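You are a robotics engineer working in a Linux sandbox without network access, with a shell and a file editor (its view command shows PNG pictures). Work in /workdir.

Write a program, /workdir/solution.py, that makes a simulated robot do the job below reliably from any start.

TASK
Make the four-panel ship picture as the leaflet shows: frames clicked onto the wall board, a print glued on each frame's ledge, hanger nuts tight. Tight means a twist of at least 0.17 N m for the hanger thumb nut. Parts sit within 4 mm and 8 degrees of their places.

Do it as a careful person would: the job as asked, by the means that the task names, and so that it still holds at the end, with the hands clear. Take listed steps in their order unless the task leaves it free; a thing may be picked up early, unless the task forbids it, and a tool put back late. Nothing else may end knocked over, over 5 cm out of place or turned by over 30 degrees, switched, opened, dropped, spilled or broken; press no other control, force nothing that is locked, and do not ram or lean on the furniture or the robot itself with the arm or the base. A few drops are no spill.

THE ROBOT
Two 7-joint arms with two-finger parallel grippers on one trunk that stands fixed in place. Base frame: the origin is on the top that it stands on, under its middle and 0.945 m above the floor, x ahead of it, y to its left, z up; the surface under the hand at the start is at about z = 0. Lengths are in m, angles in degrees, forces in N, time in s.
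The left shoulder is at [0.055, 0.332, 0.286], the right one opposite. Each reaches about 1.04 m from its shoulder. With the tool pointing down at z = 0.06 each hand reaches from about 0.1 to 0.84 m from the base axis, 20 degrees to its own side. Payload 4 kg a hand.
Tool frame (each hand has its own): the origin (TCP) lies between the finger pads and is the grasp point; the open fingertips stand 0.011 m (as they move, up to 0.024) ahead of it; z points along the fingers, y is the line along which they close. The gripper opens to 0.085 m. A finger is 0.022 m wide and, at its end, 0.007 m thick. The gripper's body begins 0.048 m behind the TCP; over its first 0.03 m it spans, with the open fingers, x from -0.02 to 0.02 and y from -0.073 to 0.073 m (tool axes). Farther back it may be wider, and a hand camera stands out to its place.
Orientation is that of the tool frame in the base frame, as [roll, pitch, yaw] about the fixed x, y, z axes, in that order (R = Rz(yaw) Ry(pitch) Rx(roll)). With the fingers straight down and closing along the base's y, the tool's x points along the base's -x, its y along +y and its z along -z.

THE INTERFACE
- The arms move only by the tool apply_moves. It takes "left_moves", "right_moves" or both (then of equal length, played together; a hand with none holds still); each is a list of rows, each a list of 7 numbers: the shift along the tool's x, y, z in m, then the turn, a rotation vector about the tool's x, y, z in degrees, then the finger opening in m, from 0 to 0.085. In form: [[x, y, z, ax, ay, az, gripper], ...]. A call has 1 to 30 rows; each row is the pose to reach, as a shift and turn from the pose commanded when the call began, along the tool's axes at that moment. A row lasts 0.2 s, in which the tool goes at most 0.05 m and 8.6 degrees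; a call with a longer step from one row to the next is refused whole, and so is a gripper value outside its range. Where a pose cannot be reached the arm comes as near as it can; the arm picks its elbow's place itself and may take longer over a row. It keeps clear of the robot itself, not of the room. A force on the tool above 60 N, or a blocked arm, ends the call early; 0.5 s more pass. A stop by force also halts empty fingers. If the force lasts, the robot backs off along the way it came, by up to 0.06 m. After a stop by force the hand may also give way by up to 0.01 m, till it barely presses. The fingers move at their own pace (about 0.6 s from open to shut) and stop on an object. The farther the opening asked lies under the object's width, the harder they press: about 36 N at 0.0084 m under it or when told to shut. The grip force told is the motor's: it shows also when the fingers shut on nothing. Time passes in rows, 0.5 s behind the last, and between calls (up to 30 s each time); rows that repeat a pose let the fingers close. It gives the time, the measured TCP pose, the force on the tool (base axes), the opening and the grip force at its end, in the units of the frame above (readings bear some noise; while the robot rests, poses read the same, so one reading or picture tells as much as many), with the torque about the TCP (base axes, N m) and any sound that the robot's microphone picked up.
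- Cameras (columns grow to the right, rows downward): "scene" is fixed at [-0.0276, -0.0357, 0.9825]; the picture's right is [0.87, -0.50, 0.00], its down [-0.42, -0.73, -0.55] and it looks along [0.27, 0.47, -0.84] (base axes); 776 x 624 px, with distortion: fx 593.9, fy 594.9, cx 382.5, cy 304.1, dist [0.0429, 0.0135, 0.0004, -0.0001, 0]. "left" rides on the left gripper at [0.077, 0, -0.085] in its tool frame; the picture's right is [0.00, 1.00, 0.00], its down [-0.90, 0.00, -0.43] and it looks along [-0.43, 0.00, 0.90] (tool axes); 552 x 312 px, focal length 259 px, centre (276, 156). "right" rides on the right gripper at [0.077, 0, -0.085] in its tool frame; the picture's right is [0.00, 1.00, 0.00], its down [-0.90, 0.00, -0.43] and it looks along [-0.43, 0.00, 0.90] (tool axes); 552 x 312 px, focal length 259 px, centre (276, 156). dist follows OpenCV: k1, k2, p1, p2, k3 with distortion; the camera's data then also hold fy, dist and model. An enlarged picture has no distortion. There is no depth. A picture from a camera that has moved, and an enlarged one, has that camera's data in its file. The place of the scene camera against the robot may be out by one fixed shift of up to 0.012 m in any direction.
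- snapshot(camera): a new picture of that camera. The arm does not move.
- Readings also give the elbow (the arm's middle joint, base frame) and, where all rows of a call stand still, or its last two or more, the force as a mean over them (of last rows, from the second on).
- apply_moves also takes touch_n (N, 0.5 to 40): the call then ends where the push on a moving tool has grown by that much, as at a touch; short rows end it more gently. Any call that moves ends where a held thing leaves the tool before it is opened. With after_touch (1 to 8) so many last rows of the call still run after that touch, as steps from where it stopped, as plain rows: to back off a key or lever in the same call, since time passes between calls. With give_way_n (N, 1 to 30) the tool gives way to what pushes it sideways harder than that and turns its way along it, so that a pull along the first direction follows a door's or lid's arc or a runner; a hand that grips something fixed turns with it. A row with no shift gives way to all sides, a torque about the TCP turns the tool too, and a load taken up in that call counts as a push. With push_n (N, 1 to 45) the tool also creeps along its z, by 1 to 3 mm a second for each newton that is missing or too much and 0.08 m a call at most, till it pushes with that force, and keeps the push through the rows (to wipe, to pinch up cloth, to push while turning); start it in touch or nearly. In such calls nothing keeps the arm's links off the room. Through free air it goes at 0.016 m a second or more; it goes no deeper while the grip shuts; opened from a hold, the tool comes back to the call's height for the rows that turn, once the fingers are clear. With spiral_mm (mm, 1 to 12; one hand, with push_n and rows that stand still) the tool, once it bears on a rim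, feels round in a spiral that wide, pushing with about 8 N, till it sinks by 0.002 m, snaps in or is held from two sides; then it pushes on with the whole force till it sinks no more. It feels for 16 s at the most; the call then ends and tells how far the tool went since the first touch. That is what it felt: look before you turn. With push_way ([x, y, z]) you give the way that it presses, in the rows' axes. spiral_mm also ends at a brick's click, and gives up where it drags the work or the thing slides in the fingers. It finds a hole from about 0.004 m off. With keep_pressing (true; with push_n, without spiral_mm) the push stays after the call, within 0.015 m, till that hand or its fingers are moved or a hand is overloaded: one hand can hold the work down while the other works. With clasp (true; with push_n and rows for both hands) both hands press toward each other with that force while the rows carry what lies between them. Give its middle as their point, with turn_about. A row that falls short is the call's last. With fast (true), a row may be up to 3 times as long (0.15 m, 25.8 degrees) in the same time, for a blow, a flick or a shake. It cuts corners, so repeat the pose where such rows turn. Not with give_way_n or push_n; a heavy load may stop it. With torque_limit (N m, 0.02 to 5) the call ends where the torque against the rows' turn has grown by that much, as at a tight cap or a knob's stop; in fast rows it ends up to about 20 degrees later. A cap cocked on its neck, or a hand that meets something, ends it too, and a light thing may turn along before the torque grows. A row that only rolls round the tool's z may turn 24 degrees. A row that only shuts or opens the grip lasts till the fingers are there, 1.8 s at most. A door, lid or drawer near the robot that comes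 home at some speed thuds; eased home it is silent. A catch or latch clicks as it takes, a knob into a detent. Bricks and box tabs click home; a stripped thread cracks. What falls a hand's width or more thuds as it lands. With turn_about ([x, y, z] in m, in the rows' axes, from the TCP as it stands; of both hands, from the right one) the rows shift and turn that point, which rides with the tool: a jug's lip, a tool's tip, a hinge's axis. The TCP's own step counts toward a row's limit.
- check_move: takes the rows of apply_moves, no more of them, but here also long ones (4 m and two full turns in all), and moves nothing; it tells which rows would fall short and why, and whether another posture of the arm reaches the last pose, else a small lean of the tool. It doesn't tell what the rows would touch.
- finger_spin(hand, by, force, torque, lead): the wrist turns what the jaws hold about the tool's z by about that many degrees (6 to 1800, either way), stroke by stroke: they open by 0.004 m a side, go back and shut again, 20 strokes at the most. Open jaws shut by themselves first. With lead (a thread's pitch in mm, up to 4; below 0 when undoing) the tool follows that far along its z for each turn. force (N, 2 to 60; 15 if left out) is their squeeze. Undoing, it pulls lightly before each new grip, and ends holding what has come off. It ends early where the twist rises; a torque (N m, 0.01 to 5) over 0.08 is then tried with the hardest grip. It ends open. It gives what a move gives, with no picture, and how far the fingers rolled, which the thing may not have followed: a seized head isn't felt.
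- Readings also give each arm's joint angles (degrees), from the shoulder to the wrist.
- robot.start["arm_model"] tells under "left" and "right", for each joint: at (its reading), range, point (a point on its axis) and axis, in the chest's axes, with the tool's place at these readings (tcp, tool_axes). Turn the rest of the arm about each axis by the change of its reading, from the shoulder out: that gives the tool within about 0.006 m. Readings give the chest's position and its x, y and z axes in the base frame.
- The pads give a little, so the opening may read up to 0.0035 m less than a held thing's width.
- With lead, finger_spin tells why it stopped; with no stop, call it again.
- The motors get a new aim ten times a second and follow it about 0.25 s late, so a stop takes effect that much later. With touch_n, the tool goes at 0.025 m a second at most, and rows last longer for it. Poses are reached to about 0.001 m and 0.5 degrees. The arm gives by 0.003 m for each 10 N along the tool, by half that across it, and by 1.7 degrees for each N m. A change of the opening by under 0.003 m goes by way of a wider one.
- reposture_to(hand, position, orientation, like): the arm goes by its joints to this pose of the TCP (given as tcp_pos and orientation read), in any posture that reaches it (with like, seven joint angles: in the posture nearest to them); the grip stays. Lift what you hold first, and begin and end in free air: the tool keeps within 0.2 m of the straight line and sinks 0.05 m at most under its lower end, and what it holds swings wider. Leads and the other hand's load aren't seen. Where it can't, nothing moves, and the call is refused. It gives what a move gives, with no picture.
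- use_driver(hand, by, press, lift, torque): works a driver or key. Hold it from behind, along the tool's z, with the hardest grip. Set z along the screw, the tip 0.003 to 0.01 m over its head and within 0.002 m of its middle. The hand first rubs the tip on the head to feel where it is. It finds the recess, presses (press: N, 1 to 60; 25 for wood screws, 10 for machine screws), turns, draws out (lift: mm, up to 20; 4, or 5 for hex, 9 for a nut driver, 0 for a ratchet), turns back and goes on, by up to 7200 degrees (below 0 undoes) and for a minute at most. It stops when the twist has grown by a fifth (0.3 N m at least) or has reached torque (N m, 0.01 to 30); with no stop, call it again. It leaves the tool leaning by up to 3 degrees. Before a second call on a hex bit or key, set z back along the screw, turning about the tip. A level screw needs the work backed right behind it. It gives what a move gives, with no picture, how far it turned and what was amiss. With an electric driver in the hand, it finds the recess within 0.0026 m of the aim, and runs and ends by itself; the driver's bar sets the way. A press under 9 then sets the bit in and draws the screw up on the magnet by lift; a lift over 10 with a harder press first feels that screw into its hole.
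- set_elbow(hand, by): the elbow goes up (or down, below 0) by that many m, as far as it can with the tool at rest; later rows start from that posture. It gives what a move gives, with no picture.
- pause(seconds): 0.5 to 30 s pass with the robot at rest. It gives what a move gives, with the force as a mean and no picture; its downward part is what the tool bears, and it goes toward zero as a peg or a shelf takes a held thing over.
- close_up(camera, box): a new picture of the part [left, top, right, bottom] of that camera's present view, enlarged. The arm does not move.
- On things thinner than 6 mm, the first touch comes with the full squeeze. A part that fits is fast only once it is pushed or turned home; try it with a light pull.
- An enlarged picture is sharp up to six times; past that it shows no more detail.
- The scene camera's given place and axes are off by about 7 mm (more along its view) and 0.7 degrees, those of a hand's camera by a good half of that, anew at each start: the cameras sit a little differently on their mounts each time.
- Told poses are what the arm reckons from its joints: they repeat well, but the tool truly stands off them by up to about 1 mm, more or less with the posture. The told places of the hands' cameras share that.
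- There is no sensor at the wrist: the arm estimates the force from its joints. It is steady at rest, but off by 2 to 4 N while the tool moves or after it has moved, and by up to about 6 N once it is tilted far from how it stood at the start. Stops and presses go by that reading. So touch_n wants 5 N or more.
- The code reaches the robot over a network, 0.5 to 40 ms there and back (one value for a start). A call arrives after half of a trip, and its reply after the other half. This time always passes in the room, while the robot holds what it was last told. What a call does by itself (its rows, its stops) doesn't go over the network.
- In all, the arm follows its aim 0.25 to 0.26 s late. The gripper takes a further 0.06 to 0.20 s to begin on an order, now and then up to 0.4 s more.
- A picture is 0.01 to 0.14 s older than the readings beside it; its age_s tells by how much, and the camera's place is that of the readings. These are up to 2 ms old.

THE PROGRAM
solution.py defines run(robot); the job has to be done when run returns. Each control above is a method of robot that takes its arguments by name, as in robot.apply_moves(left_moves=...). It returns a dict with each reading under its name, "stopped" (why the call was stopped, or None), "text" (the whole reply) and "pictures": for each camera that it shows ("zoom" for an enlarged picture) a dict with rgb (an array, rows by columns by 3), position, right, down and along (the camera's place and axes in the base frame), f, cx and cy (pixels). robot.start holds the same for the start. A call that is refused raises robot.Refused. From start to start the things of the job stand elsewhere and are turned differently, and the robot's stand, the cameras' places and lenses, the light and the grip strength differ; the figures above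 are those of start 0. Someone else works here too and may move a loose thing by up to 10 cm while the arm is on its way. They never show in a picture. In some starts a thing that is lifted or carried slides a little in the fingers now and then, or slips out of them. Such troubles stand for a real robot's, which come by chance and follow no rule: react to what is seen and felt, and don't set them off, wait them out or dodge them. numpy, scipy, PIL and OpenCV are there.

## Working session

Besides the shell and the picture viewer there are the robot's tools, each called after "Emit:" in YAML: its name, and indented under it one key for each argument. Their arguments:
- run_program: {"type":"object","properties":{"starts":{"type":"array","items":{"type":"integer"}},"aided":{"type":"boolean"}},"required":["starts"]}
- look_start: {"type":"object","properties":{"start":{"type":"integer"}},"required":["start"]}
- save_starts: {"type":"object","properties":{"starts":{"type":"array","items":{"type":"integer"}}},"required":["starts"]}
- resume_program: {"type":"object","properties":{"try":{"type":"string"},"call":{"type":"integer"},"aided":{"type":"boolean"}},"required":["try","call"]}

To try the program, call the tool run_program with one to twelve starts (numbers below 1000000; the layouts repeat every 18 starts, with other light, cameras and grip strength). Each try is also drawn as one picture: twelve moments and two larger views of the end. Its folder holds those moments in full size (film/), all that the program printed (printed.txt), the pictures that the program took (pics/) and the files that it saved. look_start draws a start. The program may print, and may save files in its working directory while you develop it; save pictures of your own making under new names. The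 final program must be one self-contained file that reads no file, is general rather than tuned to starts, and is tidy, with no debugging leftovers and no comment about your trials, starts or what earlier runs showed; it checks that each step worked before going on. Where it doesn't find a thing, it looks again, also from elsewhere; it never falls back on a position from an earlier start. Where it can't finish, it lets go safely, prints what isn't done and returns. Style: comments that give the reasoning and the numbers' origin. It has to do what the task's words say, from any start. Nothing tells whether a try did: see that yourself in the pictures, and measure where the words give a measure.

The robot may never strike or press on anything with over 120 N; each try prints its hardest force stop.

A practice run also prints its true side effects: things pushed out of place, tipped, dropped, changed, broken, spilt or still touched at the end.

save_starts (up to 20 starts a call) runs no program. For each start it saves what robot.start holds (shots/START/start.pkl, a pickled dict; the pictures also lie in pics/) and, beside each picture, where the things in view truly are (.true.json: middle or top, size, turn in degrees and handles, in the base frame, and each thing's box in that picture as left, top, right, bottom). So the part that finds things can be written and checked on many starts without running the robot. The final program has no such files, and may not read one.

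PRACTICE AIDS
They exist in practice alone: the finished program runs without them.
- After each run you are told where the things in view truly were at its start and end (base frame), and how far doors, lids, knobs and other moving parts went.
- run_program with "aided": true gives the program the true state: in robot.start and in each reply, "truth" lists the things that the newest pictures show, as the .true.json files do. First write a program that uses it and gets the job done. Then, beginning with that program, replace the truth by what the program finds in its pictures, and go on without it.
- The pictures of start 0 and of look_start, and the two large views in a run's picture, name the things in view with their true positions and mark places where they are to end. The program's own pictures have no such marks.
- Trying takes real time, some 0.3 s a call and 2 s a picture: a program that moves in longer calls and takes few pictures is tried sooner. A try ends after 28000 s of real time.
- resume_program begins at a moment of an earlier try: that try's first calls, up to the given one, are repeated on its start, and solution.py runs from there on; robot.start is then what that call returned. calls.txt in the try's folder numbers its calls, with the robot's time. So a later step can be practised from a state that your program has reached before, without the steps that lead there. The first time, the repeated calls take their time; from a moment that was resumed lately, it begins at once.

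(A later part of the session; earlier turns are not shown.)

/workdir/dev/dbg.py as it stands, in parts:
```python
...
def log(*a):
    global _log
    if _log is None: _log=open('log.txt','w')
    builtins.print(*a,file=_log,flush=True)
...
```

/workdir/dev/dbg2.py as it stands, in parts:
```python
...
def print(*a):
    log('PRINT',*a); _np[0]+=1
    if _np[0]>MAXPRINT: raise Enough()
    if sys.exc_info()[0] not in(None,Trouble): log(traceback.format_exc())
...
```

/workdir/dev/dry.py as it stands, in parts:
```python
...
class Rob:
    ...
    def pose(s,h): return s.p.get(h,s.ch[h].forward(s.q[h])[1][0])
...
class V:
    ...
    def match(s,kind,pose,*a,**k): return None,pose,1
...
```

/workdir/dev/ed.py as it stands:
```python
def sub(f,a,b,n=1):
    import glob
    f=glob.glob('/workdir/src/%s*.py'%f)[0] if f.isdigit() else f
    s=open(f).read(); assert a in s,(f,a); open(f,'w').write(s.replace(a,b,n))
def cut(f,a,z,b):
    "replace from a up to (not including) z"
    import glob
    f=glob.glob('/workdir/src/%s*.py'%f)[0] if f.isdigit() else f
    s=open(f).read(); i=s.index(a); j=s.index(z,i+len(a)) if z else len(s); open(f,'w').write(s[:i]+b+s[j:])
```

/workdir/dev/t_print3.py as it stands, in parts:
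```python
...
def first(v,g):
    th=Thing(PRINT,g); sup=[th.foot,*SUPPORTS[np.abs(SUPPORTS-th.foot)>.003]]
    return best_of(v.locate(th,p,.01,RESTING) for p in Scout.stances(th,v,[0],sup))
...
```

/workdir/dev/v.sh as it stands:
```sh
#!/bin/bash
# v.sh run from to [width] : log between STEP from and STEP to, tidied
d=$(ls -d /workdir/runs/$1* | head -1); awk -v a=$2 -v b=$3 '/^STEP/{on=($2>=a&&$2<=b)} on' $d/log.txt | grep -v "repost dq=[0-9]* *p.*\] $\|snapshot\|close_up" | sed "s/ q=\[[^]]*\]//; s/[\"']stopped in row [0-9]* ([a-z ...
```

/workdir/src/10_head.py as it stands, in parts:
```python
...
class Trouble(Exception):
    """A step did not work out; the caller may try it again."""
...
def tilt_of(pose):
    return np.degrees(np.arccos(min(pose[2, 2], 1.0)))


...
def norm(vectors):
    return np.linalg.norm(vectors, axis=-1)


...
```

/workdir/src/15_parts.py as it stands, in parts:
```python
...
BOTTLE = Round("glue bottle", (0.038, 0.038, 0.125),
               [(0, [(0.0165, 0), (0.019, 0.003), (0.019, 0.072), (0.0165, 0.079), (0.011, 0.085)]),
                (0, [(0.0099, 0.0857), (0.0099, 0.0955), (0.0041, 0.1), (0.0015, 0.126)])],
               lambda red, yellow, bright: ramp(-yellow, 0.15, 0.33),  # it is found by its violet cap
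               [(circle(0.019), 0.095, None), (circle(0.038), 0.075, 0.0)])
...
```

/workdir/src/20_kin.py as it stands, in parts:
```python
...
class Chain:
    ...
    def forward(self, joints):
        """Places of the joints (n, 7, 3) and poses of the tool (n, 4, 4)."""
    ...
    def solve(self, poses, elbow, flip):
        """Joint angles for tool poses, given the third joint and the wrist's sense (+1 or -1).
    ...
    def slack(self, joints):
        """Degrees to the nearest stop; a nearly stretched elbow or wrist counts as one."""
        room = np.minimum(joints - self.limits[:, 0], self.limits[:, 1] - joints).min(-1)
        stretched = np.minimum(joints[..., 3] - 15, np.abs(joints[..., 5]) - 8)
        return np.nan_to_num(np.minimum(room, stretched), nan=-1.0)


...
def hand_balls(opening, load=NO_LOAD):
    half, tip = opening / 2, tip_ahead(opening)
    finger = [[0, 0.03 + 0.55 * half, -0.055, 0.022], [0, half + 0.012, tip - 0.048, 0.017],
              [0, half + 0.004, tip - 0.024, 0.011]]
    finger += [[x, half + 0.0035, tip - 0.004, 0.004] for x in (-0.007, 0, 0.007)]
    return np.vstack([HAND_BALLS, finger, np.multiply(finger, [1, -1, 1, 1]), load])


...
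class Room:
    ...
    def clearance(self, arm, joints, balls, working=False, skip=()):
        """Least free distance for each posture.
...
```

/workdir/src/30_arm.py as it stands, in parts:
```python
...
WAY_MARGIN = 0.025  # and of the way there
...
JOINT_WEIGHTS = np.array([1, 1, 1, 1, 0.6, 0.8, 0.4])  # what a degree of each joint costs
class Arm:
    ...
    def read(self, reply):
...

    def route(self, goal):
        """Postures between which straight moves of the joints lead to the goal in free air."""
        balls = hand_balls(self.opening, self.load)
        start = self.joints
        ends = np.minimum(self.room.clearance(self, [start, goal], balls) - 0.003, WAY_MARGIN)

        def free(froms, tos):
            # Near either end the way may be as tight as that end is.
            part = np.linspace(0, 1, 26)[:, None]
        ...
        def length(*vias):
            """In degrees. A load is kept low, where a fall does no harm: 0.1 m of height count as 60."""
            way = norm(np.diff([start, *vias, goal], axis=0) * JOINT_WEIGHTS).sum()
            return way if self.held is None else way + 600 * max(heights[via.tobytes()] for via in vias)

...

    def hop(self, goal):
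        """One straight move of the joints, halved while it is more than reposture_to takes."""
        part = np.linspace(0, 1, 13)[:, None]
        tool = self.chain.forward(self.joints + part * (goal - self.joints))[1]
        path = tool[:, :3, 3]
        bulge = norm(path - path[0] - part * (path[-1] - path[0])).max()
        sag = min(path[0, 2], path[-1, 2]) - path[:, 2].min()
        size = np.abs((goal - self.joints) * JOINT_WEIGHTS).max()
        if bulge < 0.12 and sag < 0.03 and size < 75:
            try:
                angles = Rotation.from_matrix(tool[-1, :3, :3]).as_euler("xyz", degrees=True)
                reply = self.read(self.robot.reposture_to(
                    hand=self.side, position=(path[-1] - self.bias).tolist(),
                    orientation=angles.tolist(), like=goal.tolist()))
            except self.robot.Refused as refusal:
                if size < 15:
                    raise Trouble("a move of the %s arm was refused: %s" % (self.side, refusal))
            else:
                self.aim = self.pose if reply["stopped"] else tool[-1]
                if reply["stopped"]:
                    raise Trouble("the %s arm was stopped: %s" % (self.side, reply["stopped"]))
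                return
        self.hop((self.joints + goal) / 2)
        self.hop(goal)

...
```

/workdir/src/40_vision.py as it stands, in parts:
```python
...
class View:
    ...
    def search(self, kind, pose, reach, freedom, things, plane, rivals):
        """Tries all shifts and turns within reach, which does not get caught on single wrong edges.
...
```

View /workdir/v/m.png

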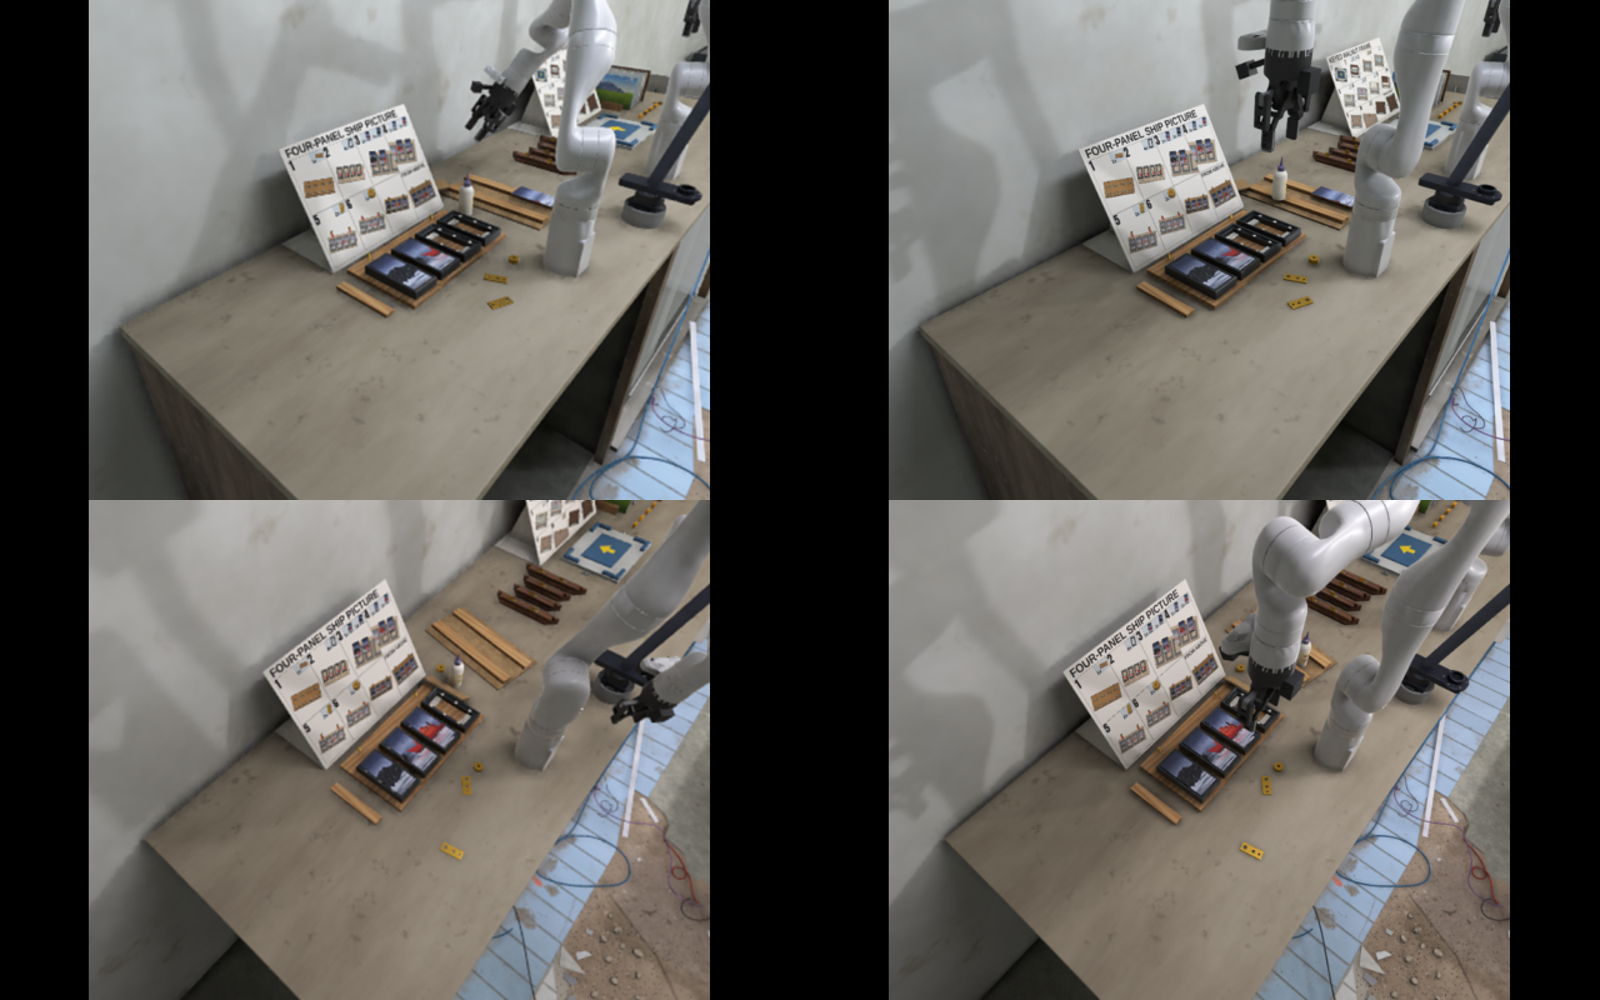

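```bash
cd /workdir; cat > dev/drops.py <<'E'
import glob,re,sys
for d in sorted(glob.glob('/workdir/runs/0[34]*')):
    try: L=open(d+'/log.txt',errors='ignore').read().split('\n')
    except: continue
    if int(d.split('/')[-1][:3])<36: continue
    for i,l in enumerate(L):
        if re.match(r'  #\d+',l) and 'held thing left' in l:
            z=re.search(r'p=\[([^]]*)\]',l).group(1)
            what=next((m for m in L[i::-1] if '~pick' in m),'')[10:24]
            res=next((m for m in L[i:i+400] if '~inspect' in m and 'truth' in m),'')
            print(d.split('/')[-1],what,l.split()[0],l.split()[3][:6],z,res.split('tilt')[-1])
E
python dev/drops.py
```

```text
036_start113 frame at [0.43 #98 apply_ 301.1, 456.3, 71.2 
036_start113 hanger at [0.3 #419 repost 411.8, 816.2, 180.2 
036_start118 stern print at #325 apply_ 428.2, 40.6, 92.3 
036_start122 frame at [0.14 #138 apply_ 305.2, 65.1, 70.9 
037_start113 rock print at  #268 apply_ 440.0, 190.2, 92.1 
037_start113 stern print at #343 repost 487.3, 215.1, 336.1 
037_start122 frame at [0.27 #55 repost 305.9, 332.9, 102.5 
037_start128 bow print at [ #302 repost 384.4, 262.9, 264.9 
037_start129 hanger at [0.1 #498 apply_ 418.3, 379.6, 52.7 
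037_start129 hanger at [0.4 #519 apply_ 431.6, 385.9, 84.9 
037_start132 bow print at [ #315 apply_ 100.3, 749.6, 80.5 
037_start138 glue bottle at #134 repost 377.7, -202.5, 137.6 
037_start138 hanger at [0.3 #472 apply_ 306.4, 38.5, 47.1 
037_start138 hanger at [0.2 #495 apply_ 312.9, 42.8, 46.5 
038_start158 frame at [0.41 #114 repost 389.1, 462.7, 120.5  0/0
039_start153 hanger at [0.3 #436 repost 395.0, 677.2, 97.9  0/0
039_start153 hanger at [0.3 #498 repost 460.3, 770.5, 82.8  0/0
040_start0 rock print at  #313 apply_ 350.7, 634.1, 68.2  2/2
040_start161 bow print at [ #341 apply_ 338.6, 545.4, 69.4  0/0
041_start175 frame at [0.42 #122 apply_ 398.1, 938.6, 90.0  0/0
041_start175 wave print at  #438 repost 398.4, 365.7, 301.0  0/141
041_start176 frame at [0.22 #101 repost 225.8, 679.5, 88.3  0/0
041_start182 frame at [0.35 #126 repost 246.0, 829.5, 133.9  0/0
041_start182 glue bottle at #195 apply_ 375.6, 275.4, 121.2  0/0
041_start182 stern print at #445 repost 490.0, 213.8, 334.2  0/173
```

```bash
cd /workdir; cat dev/dry.py; cat dev/ed.py; cat dev/mk.sh; cat src/10_head.py | head -60
```

```text
# kinematic dry run of the job, no vision:  dry.py layouts [seed]
exec(open('/workdir/dev/data.py').read())
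import os,inspect,traceback,multiprocessing as mp
class Rob:
    class Refused(Exception): pass
    def __init__(s,n):
        s.start=Fake(n).start; s.ch={h:Chain(s.start,h) for h in('left','right')}
        s.q={h:np.array(s.start[h+'_joint angles'],float) for h in s.ch}; s.w={h:.085 for h in s.ch}; s.t=0; s.p={}; s.turned=0; s.tw=0; s.out=[]
    def pose(s,h): return s.p.get(h,s.ch[h].forward(s.q[h])[1][0])
    def reply(s,stopped=None):
        r=dict(text='heard: snap',stopped=stopped)
        for h in s.ch:
            p=s.pose(h); r.update({h+'_tcp_pos':p[:3,3],h+'_orientation':Rotation.from_matrix(p[:3,:3]).as_euler('xyz',degrees=True),h+'_joint angles':s.q[h],h+'_gripper_width':s.w[h],h+'_grip_force':20*(s.w[h]==.0325),h+'_ft_torque':[0,0,s.tw]})
        return r
    def reposture_to(s,hand,position,orientation,like): s.t+=1.5+np.abs(s.q[hand]-like).max()/25; s.q[hand]=np.array(like); s.p.pop(hand,0); return s.reply()
    def apply_moves(s,**k):
        h='left' if 'left_moves' in k else 'right'; rows=k[h+'_moves']; p0=s.pose(h); assert len(rows)<=30; prev=np.eye(4)
        for r in rows:
            m=pose_of(r[:3],Rotation.from_rotvec(r[3:6],degrees=True).as_matrix()); d=inverse(prev)@m; prev=m
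            assert norm(d[:3,3])<.05 and norm(rotvec_of(d))<8.6,('long row',d)
            q=s.ch[h].solve(p0@m,s.q[h][2],np.sign(s.q[h][5]))
            if not s.ch[h].slack(q)>-.5: s.out.append('  UNREACH %s %s %s'%(h,np.round(q),[f.function for f in inspect.stack()[2:6]]))
            if np.isfinite(q).all(): s.q[h]=q
        s.p[h]=p0@m; s.w[h]=rows[-1][6]; s.t+=.5+.2*len(rows); s.tw=s.tw+1 if s.w[h]==0 else 0; s.w[h]+=.001*(s.tw>8)
        if 'torque_limit' in k:
            s.turned+=norm(rows[-1][3:6])
            if s.turned>2160: s.turned=0; return s.reply('torque')
        return s.reply()
class V:
    def __init__(s,arm): s.tool=arm.pose
    def match(s,kind,pose,*a,**k): return None,pose,1
    def locate(s,thing,pose,*a,**k): return Fit([],pose,1,1)
    def marks(s,p): return 1
    def dabs(s,p): return 6
    def motif(s,pose): return V.name,pose
Arm.picture=lambda s,*a: V(s)
Arm.holds=lambda s,g: True
adjust=lambda m,p,f: p
def _insp(s,t):
    s.look(t.pose[:3,3],max(.2,1.9*t.kind.radius)); t.doubtful=False; return True
Scout.inspect=_insp
_creep=Arm.creep
def creep(s,pose,force=None,step=0):
    f=inspect.stack()[1].function
    if f=='offer' and force or f=='feel': pose=shift(z=.006)@pose
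    if f=='set_down': pose=shift(z=.02)@pose
    if f=='dab': _creep(s,pose@shift(z=-.009)); return .01
    return _creep(s,pose,6)
Arm.creep=creep
EXTRA=json.load(open('/workdir/dev/extra.json'))
def layout(n):
    T=lay.truth(n)
    for u in EXTRA.get(str(n),[]):
        if not any(u['name']==t['name'] and norm(np.subtract(u['centre'],t['centre']))<.02 for t in T): T.append(u)
    return T
def one(a):
    n,seed=a; rob=Rob(n); rob.start={**rob.start,**rob.reply()}; job=Job(rob); out=rob.out; rng=np.random.default_rng(seed*100+n)
    def survey(s):
        for t in layout(n):
            if t['name'] in KIND:
                k=KIND[t['name']]; p=tpose(t)
                if k is BOARD: p[2,3]=.007
                if k is HANGER_REST: p=p@turn('z',90)
                s.room.things.append(Thing(k,p,t['name'] if k is PRINT else None))
                if k is PRINT: s.room.things.append(Thing(PRINT_REST,p@shift(z=-.0165)))
            if 'ship' in t['name']: s.room.leaflet=flat(t['centre'][0]-.0965,t['centre'][1],0,t['yaw']+90)
        s.board=next(t for t in s.room.things if t.kind is BOARD); b=s.board.pose; s.scout.middle=b[1,3]
        if s.room.leaflet is None: s.room.leaflet=flat(max(carry(b,np.c_[rectangle(.37,.2),np.zeros(4)])[:,0])+.02,b[1,3],0,0)
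        s.scout.extent=[t.pose for t in s.room.things]
        for k,c in((BOTTLE,1),(NUT,2),(HANGER,2),(FRAME,4)):
            while sum(t.kind is k for t in s.room.things)<c:
                t=Thing(k,None); sp=s.spots(t,shift(.4,b[1,3]+(.3 if k in(FRAME,HANGER) else -.5)))[0]; t.pose=sp[0]; s.room.things.append(t); out.append('  (made up %s at %s)'%(k.name,t.pose[:2,3]))
        if seed:
            for t in s.room.things:
                if t.kind in(BOTTLE,NUT,HANGER,FRAME) and rng.random()<.5:
                    for _ in range(30):
                        d=rng.uniform(-.1,.1,2); p=shift(*d)@t.pose@turn('z',rng.uniform(-30,30)); p[2,3]=t.size[2]/2; pts=carry(p,t.kind.points); pts[:,2]=.005
                        if norm(d)<.1 and all(to_box(pts,o.pose,o.size).min()>.012 for o in s.room.things if o is not t) and s.room.distance(pts,[t]).min()>.02 and min(norm((pts-a.chain.foot)[:,:2]).min() for a in s.arms)>.06: t.pose=p; break
    _tp=job.turning_plan
    def tp(n):
        r=_tp(n); out.append('  turn %s cost %.0f tilt %.0f stroke %d'%(r[0].arm.side,r[0].cost,180-tilt_of(r[0].pose),r[1])); return r
    job.turning_plan=tp
    job.survey=lambda: survey(job)
    _pick=job.pick
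    def pick(t,plan):
        V.name=t.name
        if plan.arm and (plan.cost>25 or not plan.grip.final): out.append('  pick %s at %s by %s cost %.0f tilt %.0f %s'%(t.name,np.round(t.pose[:2,3],2),plan.arm.side,plan.cost,180-tilt_of(plan.pose),'' if plan.grip.final else 'nonfinal'))
        return _pick(t,plan)
    job.pick=pick; _sd=job.set_down
    def sd(a,T):
        if a.held.kind is BOTTLE: out.append('  bottle %s moved %s'%(np.round(T[0][:2,3],3),np.round((T[0]-job.origins[BOTTLE])[:2,3],3)))
        if a.held.kind is not BOTTLE: out.append('  set down %s %s'%(a.held.name,T[0][:2,3]))
        return _sd(a,T)
    job.set_down=sd
    global print; print=lambda *a: out.append('  '+' '.join(map(str,a))); t0=time.process_time(); times=[]
    try:
        for st in job.steps():
            t=rob.t; S=os.environ.get('SCEN',''); T=job.room.things
            def free(th):
                sp=job.spots(Thing(PRINT,th.pose),shift(*rng.uniform([.1,-.4],[.5,.4])+[0,job.scout.middle])); return sp[0][rng.integers(len(sp[0]))]
            if 'flip' in S and st[0]=='lay the bow print':
                th=next(t for t in T if t.name=='bow print'); th.pose=free(th); th.kind=PRINT_BACK
            if 'lie' in S and st[0]=='put the glue back':
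                a=next(a for a in job.arms if a.held); th=a.held; a.held=None; T.append(th); a.grip(.06)
                p=job.board.pose@on_board(rng.uniform(-.1,.1),-.02,.055)@turn('z',rng.uniform(0,360)) if rng.random()<.5 else shift(z=.0165)@free(th)@turn('z',90)
                th.pose=p@turn('y',90); out.append('  lies at %s nozzle %.0f'%(np.round(th.pose[:3,3],3),np.degrees(np.arctan2(th.pose[1,2],th.pose[0,2]))))
            if 'edge' in S and st[0]=='put on nut 1':
                th=next(t for t in T if t.kind is NUT); th.pose=shift(z=.0055)@th.pose@turn('z',rng.uniform(0,360))@turn('x',90)@turn('z',15)
            if not job.attempt(*st): out.append('  FAILED '+st[0]); break
            if os.environ.get('UNTIL')==st[0]: break
            if 'tighten' in st[0] or 'glue' in st[0]: times.append(round(rob.t-t))
        job.clear_hands()
    except Exception: out.append(traceback.format_exc()[-200:])
    return '%d/%d: sim %.0f cpu %.0f %s gluer %s\n'%(n,seed,rob.t,time.process_time()-t0,times,'')+''.join(o+'\n' for o in dict.fromkeys(out))
if __name__=='__main__':
    cv2.setNumThreads(1)
    with mp.Pool(2) as P:
        for r in P.imap(one,[(n,s) for n in eval(sys.argv[1]) for s in eval(sys.argv[2] if len(sys.argv)>2 else '[0]')]): sys.stdout.write(r)
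def sub(f,a,b,n=1):
    import glob
    f=glob.glob('/workdir/src/%s*.py'%f)[0] if f.isdigit() else f
    s=open(f).read(); assert a in s,(f,a); open(f,'w').write(s.replace(a,b,n))
def cut(f,a,z,b):
    "replace from a up to (not including) z"
    import glob
    f=glob.glob('/workdir/src/%s*.py'%f)[0] if f.isdigit() else f
    s=open(f).read(); i=s.index(a); j=s.index(z,i+len(a)) if z else len(s); open(f,'w').write(s[:i]+b+s[j:])
#!/bin/bash
# mk.sh [experiment.py] : program + debugging + experiment -> solution.py
cd /workdir; cat src/[0-9]*.py dev/dbg.py dev/dbg2.py "$@" > solution.py; python3 -c "import ast;ast.parse(open('solution.py').read())"
"""Builds the four-panel ship picture: frames, glue, prints, hangers, nuts.

Lengths are in m, angles in degrees, forces in N. A pose is a 4 x 4 matrix in the base frame.
"""
import itertools
from collections import Counter, namedtuple
from functools import cached_property

import cv2
import numpy as np
from scipy import ndimage
from scipy.optimize import least_squares
from scipy.spatial.transform import Rotation

UP = np.array([0.0, 0.0, 1.0])


class Trouble(Exception):
    """A step did not work out; the caller may try it again."""


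class OutOfReach(Trouble):
    """No arm has the room for what is wanted."""


# ---------------------------------------------------------------- poses

def turn(axis, degrees):
    """Pose(s) turned about the axis 'x', 'y' or 'z'."""
    angle = np.radians(np.asarray(degrees, float))
    i, j = {"x": (1, 2), "y": (2, 0), "z": (0, 1)}[axis]
    pose = np.tile(np.eye(4), angle.shape + (1, 1))
    pose[..., i, i] = pose[..., j, j] = np.cos(angle)
    pose[..., j, i] = np.sin(angle)
    pose[..., i, j] = -np.sin(angle)
    return pose


def shift(x=0.0, y=0.0, z=0.0):
    pose = np.eye(4)
    pose[:3, 3] = x, y, z
    return pose


def flat(x, y, z, yaw):
    """Pose of a thing that lies level."""
    return shift(x, y, z) @ turn("z", yaw)


def pose_of(position, rotation):
    pose = shift(*position)
    pose[:3, :3] = rotation
    return pose


def inverse(pose):
    return np.linalg.inv(pose)


def carry(pose, points):
```

```bash
cd /workdir; cp -r src src_bak_041; python - <<'E'
exec(open('dev/ed.py').read())
sub('dev/dry.py',"r=dict(text='heard: snap',stopped=stopped)","r=dict(text='heard: snap',stopped=stopped,time_s=s.t+time.process_time()-s.t0)")
sub('dev/dry.py',"s.t=0; s.p={}","s.t=0; s.t0=time.process_time(); s.p={}")
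sub('dev/dry.py',"EXTRA=json.load","""_route=Arm.route
def route(s,goal):
    t=time.process_time(); r=_route(s,goal)
    if s.held is not None and s.held.kind is not BOTTLE:
        q=np.vstack([np.linspace(a,b,20) for a,b in zip([s.joints]+r[:-1],r)]); T=s.chain.forward(q)[1]; L=T@s.held.pose
        s.robot.carries.append((s.held.kind.name[0],round(100*T[:,2,3].max()),round(max(tilt_of(l) for l in L)),len(r),round(np.abs(np.diff(q,axis=0)).max(1).sum()),round(time.process_time()-t,1)))
    return r
Arm.route=route
EXTRA=json.load""")
sub('dev/dry.py',"s.out=[]","s.out=[]; s.carries=[]")
sub('dev/dry.py',"    return '%d/%d: sim","    if os.environ.get('CARRY'): return '%d: '%n+' '.join('%s%d/%d°/%dx%d/%.1f'%c for c in rob.carries if c[1]>13 or c[2]>20)+' | way %d cpu %.0f\\n'%(sum(c[4] for c in rob.carries),sum(c[5] for c in rob.carries))+''.join(o+'\\n' for o in out if 'FAIL' in o or 'UNREACH' in o or 'rror' in o)\n    return '%d/%d: sim")
E
time OMP_NUM_THREADS=1 CARRY=1 python dev/dry.py "range(18)"
```

```text
0: f16/30°/2x71/0.1 f15/12°/2x108/0.1 f15/9°/2x160/0.1 p15/33°/3x121/0.3 p17/18°/2x94/0.1 p15/30°/3x92/0.3 p17/19°/2x94/0.1 h13/22°/2x302/0.1 n17/15°/2x102/0.1 | way 1324 cpu 2
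1: f17/35°/2x147/0.1 f14/9°/2x170/0.1 f15/17°/2x146/0.1 p21/16°/3x78/0.3 p18/18°/2x94/0.1 p15/10°/2x61/0.1 n19/35°/2x235/0.0 | way 1488 cpu 1
2: f16/30°/2x76/0.1 f14/13°/2x124/0.1 f18/18°/2x199/0.0 p12/23°/2x81/0.1 p11/26°/2x310/0.1 n13/61°/2x299/0.1 | way 1561 cpu 1
3: f14/2°/2x100/0.1 f19/8°/2x148/0.0 p14/29°/2x96/0.1 p14/21°/2x60/0.1 h12/24°/2x315/0.1 n11/24°/2x72/0.1 n16/27°/2x125/0.1 | way 1344 cpu 1
4: f17/12°/2x127/0.1 p42/37°/2x117/0.4 p26/33°/2x87/0.1 p20/22°/3x89/0.3 p15/5°/2x74/0.1 n13/28°/2x296/0.1 | way 1313 cpu 2
5: f14/11°/2x85/0.1 f18/20°/2x174/0.1 f14/10°/2x102/0.1 p12/24°/3x101/0.1 n14/2°/2x68/0.1 | way 1386 cpu 1
6: f14/11°/2x104/0.1 f14/14°/2x167/0.1 f13/21°/2x148/0.1 p18/12°/3x147/0.2 p24/33°/2x116/0.1 p18/21°/3x120/0.3 p26/39°/2x129/0.1 n31/76°/2x222/0.3 | way 1441 cpu 2
7: f18/14°/2x169/0.1 f14/4°/2x156/0.1 p20/15°/3x126/0.3 p48/37°/2x178/0.4 p14/33°/3x134/0.3 n24/27°/2x218/0.0 | way 1616 cpu 2
8: f15/12°/2x78/0.1 f14/8°/2x119/0.1 p43/37°/2x111/0.4 p19/14°/3x81/0.3 p20/22°/3x80/0.3 p28/26°/2x90/0.1 h20/13°/2x248/0.1 n12/64°/2x308/0.1 n20/31°/2x60/0.1 | way 1539 cpu 2
9: f15/12°/2x109/0.1 f14/7°/2x110/0.1 p14/3°/2x76/0.1 p13/27°/2x313/0.1 h12/23°/2x299/0.1 | way 1496 cpu 1
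10: f15/16°/2x147/0.0 p21/15°/3x78/0.3 p30/31°/2x69/0.1 p31/25°/2x74/0.1 n12/64°/2x304/0.1 n17/13°/2x71/0.1 | way 1369 cpu 1
11: p22/11°/3x127/0.3 p17/20°/3x105/0.3 p19/8°/2x79/0.1 p16/23°/2x66/0.1 n14/3°/2x97/0.1 | way 1223 cpu 2
12: f14/11°/2x115/0.1 f15/29°/3x104/0.1 p24/27°/3x153/0.2 p15/8°/2x73/0.1 p12/22°/3x93/0.3 p15/26°/2x322/0.1 n14/10°/2x66/0.1 | way 1463 cpu 1
13: f19/18°/2x167/0.1 f14/8°/2x141/0.1 f15/11°/2x83/0.1 p14/3°/2x75/0.1 p13/27°/2x318/0.1 h16/21°/2x237/0.1 | way 1758 cpu 1
14: f14/10°/2x79/0.1 p30/23°/2x122/0.1 p14/29°/2x80/0.1 h13/32°/2x301/0.1 h13/71°/3x309/0.1 | way 1592 cpu 1
15: f14/13°/2x143/0.1 f18/8°/2x151/0.0 p15/33°/3x119/0.3 p19/14°/3x78/0.3 p25/20°/2x65/0.1 p31/25°/2x75/0.1 n12/64°/2x303/0.1 | way 1378 cpu 1
16: f19/27°/2x183/0.1 f14/4°/2x117/0.1 f18/14°/2x165/0.0 p14/33°/3x134/0.3 p23/21°/2x76/0.1 p34/35°/2x72/0.1 p31/26°/2x86/0.1 h14/11°/2x100/0.1 n20/24°/2x201/0.0 | way 1605 cpu 1
17: f18/45°/3x191/0.2 p15/33°/3x113/0.2 p21/20°/2x61/0.1 | way 1106 cpu 1
real	2m18.202s
user	4m20.037s
sys	0m5.043s
```

```bash
cd /workdir; python - <<'E'
exec(open('dev/ed.py').read())
cut('30','    def route(self, goal):','    def hop(self, goal):','''    def detours(self, goal, spread, random):
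        """Free postures round the way to the goal: every other one has the tool low, and turned as on that way."""
        part = random.random((300, 1))
        vias = self.joints + part * (goal - self.joints)
        tools, (first, last) = self.chain.forward(vias)[1], self.chain.forward([self.joints, goal])[1][:, :3, 3]
        tools[:, :3, 3] = first + part * (last - first) + random.normal(0, spread / 300, (300, 3))
        tools[:, 2, 3] = max(first[2], last[2]) + random.exponential(spread / 1000, 300)
        low = self.chain.solve(tools, vias[:, 2], np.sign(vias[:, 5]))
        vias = np.vstack([low[::2], vias[1::2] + random.normal(0, spread, (150, 7))])
        vias = vias[self.chain.slack(vias) > 5]
        return vias[self.room.clearance(self, vias, hand_balls(self.opening, self.load)) > WAY_MARGIN]

    def route(self, goal):
        """Postures between which straight moves of the joints lead to the goal in free air."""
        balls, ends = hand_balls(self.opening, self.load), np.array([self.joints, goal])
        margins = np.minimum(self.room.clearance(self, ends, balls) - 0.003, WAY_MARGIN)
        end_tools = self.chain.forward(ends)[1]

        def lengths(froms, tos):
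            """In degrees, or inf where the way is barred. Near either end it may be as tight as that end is.

            A load is kept low and level, so that a fall does no harm: 30 mm or 15 degrees more double a length.
            """
            part = np.linspace(0, 1, 26)[:, None]
            joints = froms[..., None, :] + part * (tos - froms)[..., None, :]
            shape, joints = joints.shape[:-1], joints.reshape(-1, 7)
            eased = margins + 0.001 * np.maximum(np.abs(joints[:, None] - ends).max(2) - 8, 0)
            free = self.room.clearance(self, joints, balls) >= np.minimum(eased.min(1), WAY_MARGIN)
            weight = np.where(free, 1, np.inf)
            if self.held is not None:
                tools = self.chain.forward(joints)[1]
                lean = np.degrees(np.arccos(np.clip(tools[:, 2, :3] @ end_tools[0, 2, :3], -1, 1)))
                weight += np.maximum(tools[:, 2, 3] - end_tools[:, 2, 3].max(), 0) / 0.03 + lean / 15
            return (norm((tos - froms) * JOINT_WEIGHTS) + 5) * weight.reshape(shape).mean(-1)

        best, shortest, random = [goal], lengths(*ends), np.random.default_rng(0)
        for spread in (12, 25, 45, 70):
            if np.isfinite(shortest) and (self.held is None or spread > 45):
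                break
            vias = self.detours(goal, spread, random)
            out, home = lengths(self.joints, vias), lengths(vias, goal)
            ways = [(length, [via, goal]) for length, via in zip(out + home, vias)]
            pairs = np.add.outer(out, home) + norm((vias[:, None] - vias) * JOINT_WEIGHTS)
            i, j = np.unravel_index(np.argsort(pairs, None)[:200], pairs.shape)
            ways += [(length, [*pair, goal]) for length, *pair in zip(out[i] + lengths(vias[i], vias[j]) + home[j], vias[i], vias[j])]
            shortest, best = min([(shortest, best), *ways], key=lambda way: way[0])
        if not np.isfinite(shortest):
            raise Trouble("no free way for the %s arm" % self.side)
        return best

''')
E
time OMP_NUM_THREADS=1 CARRY=1 python dev/dry.py "range(18)"
```

```text
0: p19/0°/3x96/1.2 p14/14°/2x101/1.3 p24/0°/2x77/1.1 h11/22°/3x302/1.2 | way 1262 cpu 15
1: p20/2°/3x83/1.3 p14/1°/2x94/1.2 | way 1467 cpu 15
2: p11/22°/2x310/1.4 n12/60°/3x298/1.2 | way 1568 cpu 15
3: h11/24°/3x315/1.1 | way 1314 cpu 16
4: p41/44°/2x142/1.2 p24/3°/2x100/1.2 p24/2°/2x75/1.2 n12/27°/3x289/1.0 | way 1285 cpu 15
5:  | way 1383 cpu 17
6: p23/2°/2x159/1.2 p20/3°/2x116/1.1 p21/6°/2x142/1.2 p19/5°/3x160/1.0 n13/25°/3x190/0.7 | way 1468 cpu 16
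7: p19/6°/3x121/1.0 p19/1°/3x130/1.1 p27/0°/2x135/1.1 p21/0°/3x143/1.2 | way 1546 cpu 16
8: p43/44°/2x137/1.1 p26/4°/2x115/1.2 p24/2°/2x76/1.1 p26/24°/2x88/1.1 n13/60°/2x308/1.2 | way 1564 cpu 14
9: h11/22°/3x299/1.2 | way 1493 cpu 16
10: p26/3°/2x95/1.3 p24/1°/2x69/1.2 n13/59°/2x304/1.2 | way 1325 cpu 16
11: p24/1°/2x135/1.1 p21/0°/3x103/1.0 p24/1°/2x93/1.1 p14/1°/3x98/1.2 | way 1179 cpu 16
12: p23/0°/2x98/1.2 | way 1394 cpu 14
13:  | way 1773 cpu 17
14: p20/0°/3x104/1.2 h12/29°/3x301/1.1 h12/69°/3x309/0.9 | way 1553 cpu 16
15: p19/0°/2x92/1.3 p23/15°/2x82/1.3 p19/1°/3x55/1.3 p27/24°/2x72/1.2 n12/65°/3x308/1.2 | way 1340 cpu 16
16: p19/0°/2x108/1.3 p18/2°/2x81/1.3 p21/8°/2x67/1.2 p21/1°/2x67/1.2 n12/31°/3x201/0.8 | way 1536 cpu 17
17: f15/22°/3x173/1.1 p20/0°/2x111/1.3 p15/9°/2x85/1.3 | way 1077 cpu 16
real	6m21.093s
user	11m38.503s
sys	0m41.256s
```

```bash
cd /workdir; python - <<'E'
exec(open('dev/ed.py').read())
sub('30','random.exponential(spread / 1000, 300)','random.uniform(0, spread / 300, 300)')
sub('30','random.normal(0, spread / 300, (300, 3))','random.normal(0, spread / 400, (300, 3))')
sub('dev/dry.py',"        s.robot.carries.append(","        if os.environ.get('CARRY')=='2' and T[:,2,3].max()>.22: s.robot.out.append('  rror '+str(np.round(np.array([s.joints]+r)))+str(np.round(T[[0,-1],:3,3],3))+str([np.round(t.pose[:2,3],3) for t in s.room.things if t.kind is BOTTLE])+str(s.room.leaflet[:2,3]))\n        s.robot.carries.append(")
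E
time OMP_NUM_THREADS=1 CARRY=2 UNTIL='press the wave print' python dev/dry.py "[4,8,7,15]"
```

```text
4: p21/0°/3x104/1.4 p14/2°/3x87/1.3 p21/2°/2x67/1.3 | way 606 cpu 11
8: p21/0°/3x123/1.3 p19/1°/3x94/1.3 p21/2°/2x62/1.2 p20/1°/3x66/1.2 | way 679 cpu 11
7: p19/5°/3x126/1.1 p18/1°/3x147/1.2 p20/0°/2x110/1.2 p21/0°/3x128/1.3 | way 1021 cpu 12
15: p19/0°/2x92/1.4 p19/2°/3x89/1.3 p20/1°/2x52/1.3 p19/1°/3x62/1.3 | way 800 cpu 11
real	1m2.888s
user	1m55.746s
sys	0m7.239s
```

```bash
cd /workdir; grep -a "^STEP" runs/041_start193/log.txt runs/041_start197/log.txt | cut -d: -f2 | awk '{printf "%s:%s ",$2,$NF} END{print ""}'; dev/v.sh 041_start193 6 8 120 | grep -a "^  #\|STEP\|~[a-z]" | sed 's/ f=.*gf=[0-9.]*//; s/tz=.*//' | cut -c1-110
```

```text
0:0 1:0 2:193 3:227 4:268 5:339 6:0 7:0 8:0 9:664 10:0 11:737 12:0 13:813 14:0 15:885 16:0 17:0 18:0 19:1247 20:0 21:1506 0:0 1:0 2:195 3:226 4:270 5:314 6:0 7:0 8:0 9:656 10:0 11:730 12:0 13:806 14:0 15:888 16:0 17:0 18:0 19:1232 20:0 21:1502 
STEP 6 put the glue back call 257 t 0
  #259 r t=530 1r[0,0,0,0,0,0,70.0]  p=[156.0,-590.4,368.0] 
  #261 r t=538 3r[0.3,0.1,80.2,0,0,0,70.0]  p=[380.0,-89.4,379.5] 
  #262 r t=542 13r[0,0,50.0,0,0,0,70.0] T8 p=[380.8,-48.1,351.3] 
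  #263 r t=543 1r[0,0,0,0,0,0,32.5]  p=[380.9,-48.2,351.3] 
  #264 r t=544 1r[0,0,0,0,0,0,28.0]  p=[380.9,-48.2,351.4] 
  #265 l t=545 1r[0,0,0,0,0,0,60.0]  p=[380.4,-3.5,371.4] 
  #266 l t=546 5r[0,0,-130.0,0,0,0,60.0]  p=[380.6,114.1,426.6] 
  #270 r t=566 21r[-69.5,-0.3,40.1,0,0,0,28.0] T6 p=[361.4,258.8,60.2] 
  #271 r t=567 1r[0,0,0,0,0,0,70.0]  p=[361.5,257.9,60.3] 
  #272 r t=568 3r[0,0,-80.0,0,0,0,70.0]  p=[393.6,197.1,100.8] 
    ~seek glue bottle [0.361,0.259,0.062]
    ~inspect glue bottle from [361,259,62] True | vs truth [-0.2,0.9,-0.5] yaw -0.1 tilt 0/0
STEP 7 lay the rock print call 275 t 0
    ~seek bow print [0.317,0.146,0.02]
    ~inspect bow print from [317,146,20] True | vs truth [0.2,1.3,-0.5] yaw -0.3 tilt 0/0
    ~seek rock print [0.479,0.116,0.02]
    ~inspect rock print from [479,116,20] True | vs truth [0.7,0.7,-0.5] yaw -0.3 tilt 0/0
    ~seek stern print [0.459,0.025,0.02]
    ~inspect stern print from [459,25,20] True | vs truth [0.6,0.6,-0.5] yaw -0.4 tilt 0/0
    ~seek wave print [0.298,0.058,0.02]
    ~inspect wave print from [298,58,20] True | vs truth [-0.3,1.1,-0.5] yaw -0.3 tilt 0/0
  #289 l t=597 1r[0,0,0,0,0,0,70.0]  p=[156.9,589.9,368.5] 
    ~board_by_mark frame n=385 share=0.80/0.61 d=[2.6,-1.1,0.0] r=[0,0,-0.0] | vs truth [-0.2,-1.5,0.0] yaw -0
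    ~pick rock print at [0.478,0.116,0.02] left cost 17 tilt 0 final True
  #292 l t=601 1r[0,0,0,0,0,0,70.0]  p=[303.9,631.1,103.0] 
  #295 l t=607 1r[0.1,-0.4,0,0,0,0,70.0]  p=[478.5,116.3,109.8] 
    ~reach_for print n=106 share=0.89/0.69 d=[0.1,-0.5,-0.1] r=[-0.4,-0.3,-0.4] | vs truth [-0.1,-0.6,0.3] yaw
  #297 l t=608 2r[-0.7,1.4,50.0,0,0,0.2,70.0]  p=[477.4,115.8,59.6] 
    ~reach_for print n=122 share=0.94/0.72 d=[0,-0.4,-0.5] r=[-0.1,1.5,-0.2] | vs truth [-0.3,-0.3,-0.9] yaw -
  #299 l t=611 8r[0,-0.1,30.0,0,0,0,70.0] T6 p=[477.4,114.9,29.4] 
  #300 l t=612 1r[0,0,0,0,0,0,54.0]  p=[477.4,114.9,29.6] 
  #301 l t=613 3r[0,0,-60.0,0,0,0,54.0]  p=[476.8,115.1,90.1] 
    ~see_load print n=83 share=1.00/0.83 d=[0,-0.1,0.1] r=[0.2,0.1,-0.1] | vs truth [-0.5,-0.7,-0.6] yaw -0.8 
    ~see_load print n=83 share=1.00/0.83 d=[0,-0.1,0.1] r=[0.2,0.1,-0.1] | vs truth [-0.5,-0.7,-0.6] yaw -0.8 
    ~see_load print n=83 share=1.00/0.83 d=[0,-0.1,0.1] r=[0.2,0.1,-0.1] | vs truth [-0.5,-0.7,-0.6] yaw -0.8 
  #306 l t=624 11r[-1.1,2.2,40.1,-0.2,-0.2,-0.3,54.0] T6 p=[302.7,629.1,63.0] 
    ~true_up ([0.1,0,-0.4],[0.1,0.1,0.3]) -> ([0.1,0,-0.4],[0.1,0.1,0.3])
  #307 l t=626 10r[0,0,14.0,0,0,0,54.0] T6 p=[303.0,629.3,55.5] 
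  #308 l t=627 1r[0,0,0,0,0,0,63.0]  p=[303.0,629.3,55.4] 
  #309 l t=628 3r[0,0,-80.0,0,0,0,63.0]  p=[303.0,629.4,136.0] 
    ~inspect rock print from [303,631,34] True | vs truth [0,-0.8,-0.6] yaw 0.1 tilt 0/0
STEP 8 press the rock print call 311 t 0
  #313 l t=635 2r[-0.4,0.1,48.0,0,0,0,36.0]  p=[265.1,631.5,70.6] 
  #314 l t=638 12r[0,0,18.0,0,0,0,36.0] T6 p=[265.9,631.9,58.8] 
    ~feel high -0.5
  #315 l t=639 3r[0.1,0.1,-60.0,0,0,0,36.0]  p=[265.5,630.9,119.0] 
  #317 l t=643 2r[-0.4,0.1,48.0,0,0,0,36.0]  p=[341.8,632.1,71.5] 
  #318 l t=646 12r[0,0,18.0,0,0,0,36.0] T6 p=[342.2,632.0,58.7] 
    ~feel high -0.6
  #319 l t=648 3r[0.1,0.1,-60.0,0,0,0,36.0]  p=[341.6,632.2,118.5] 
  #321 l t=650 2r[-0.4,0.1,48.0,0,0,0,36.0]  p=[341.5,631.5,70.9] 
  #322 l t=653 12r[0,0,18.0,0,0,0,36.0] T6 p=[341.4,632.6,59.1] 
    ~feel high -0.2
  #323 l t=655 6r[0,0,0,0,0,0,36.0] {'push_n': 10,'push_way': [-0.0017453283658983086,-0.0017453257076118802,0
  #324 l t=656 3r[0,0,-60.0,0,0,0,36.0]  p=[341.2,632.4,115.0] 
  #326 l t=659 2r[-0.4,0.1,48.0,0,0,0,36.0]  p=[265.7,631.3,71.2] 
  #327 l t=662 12r[0,0,18.0,0,0,0,36.0] T6 p=[265.6,632.0,59.1] 
    ~feel high -0.2
  #328 l t=663 6r[0,0,0,0,0,0,36.0] {'push_n': 10,'push_way': [-0.0017453283658983086,-0.0017453257076118802,0
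  #329 l t=664 3r[0,0,-60.0,0,0,0,36.0]  p=[265.7,631.1,115.7] 
```

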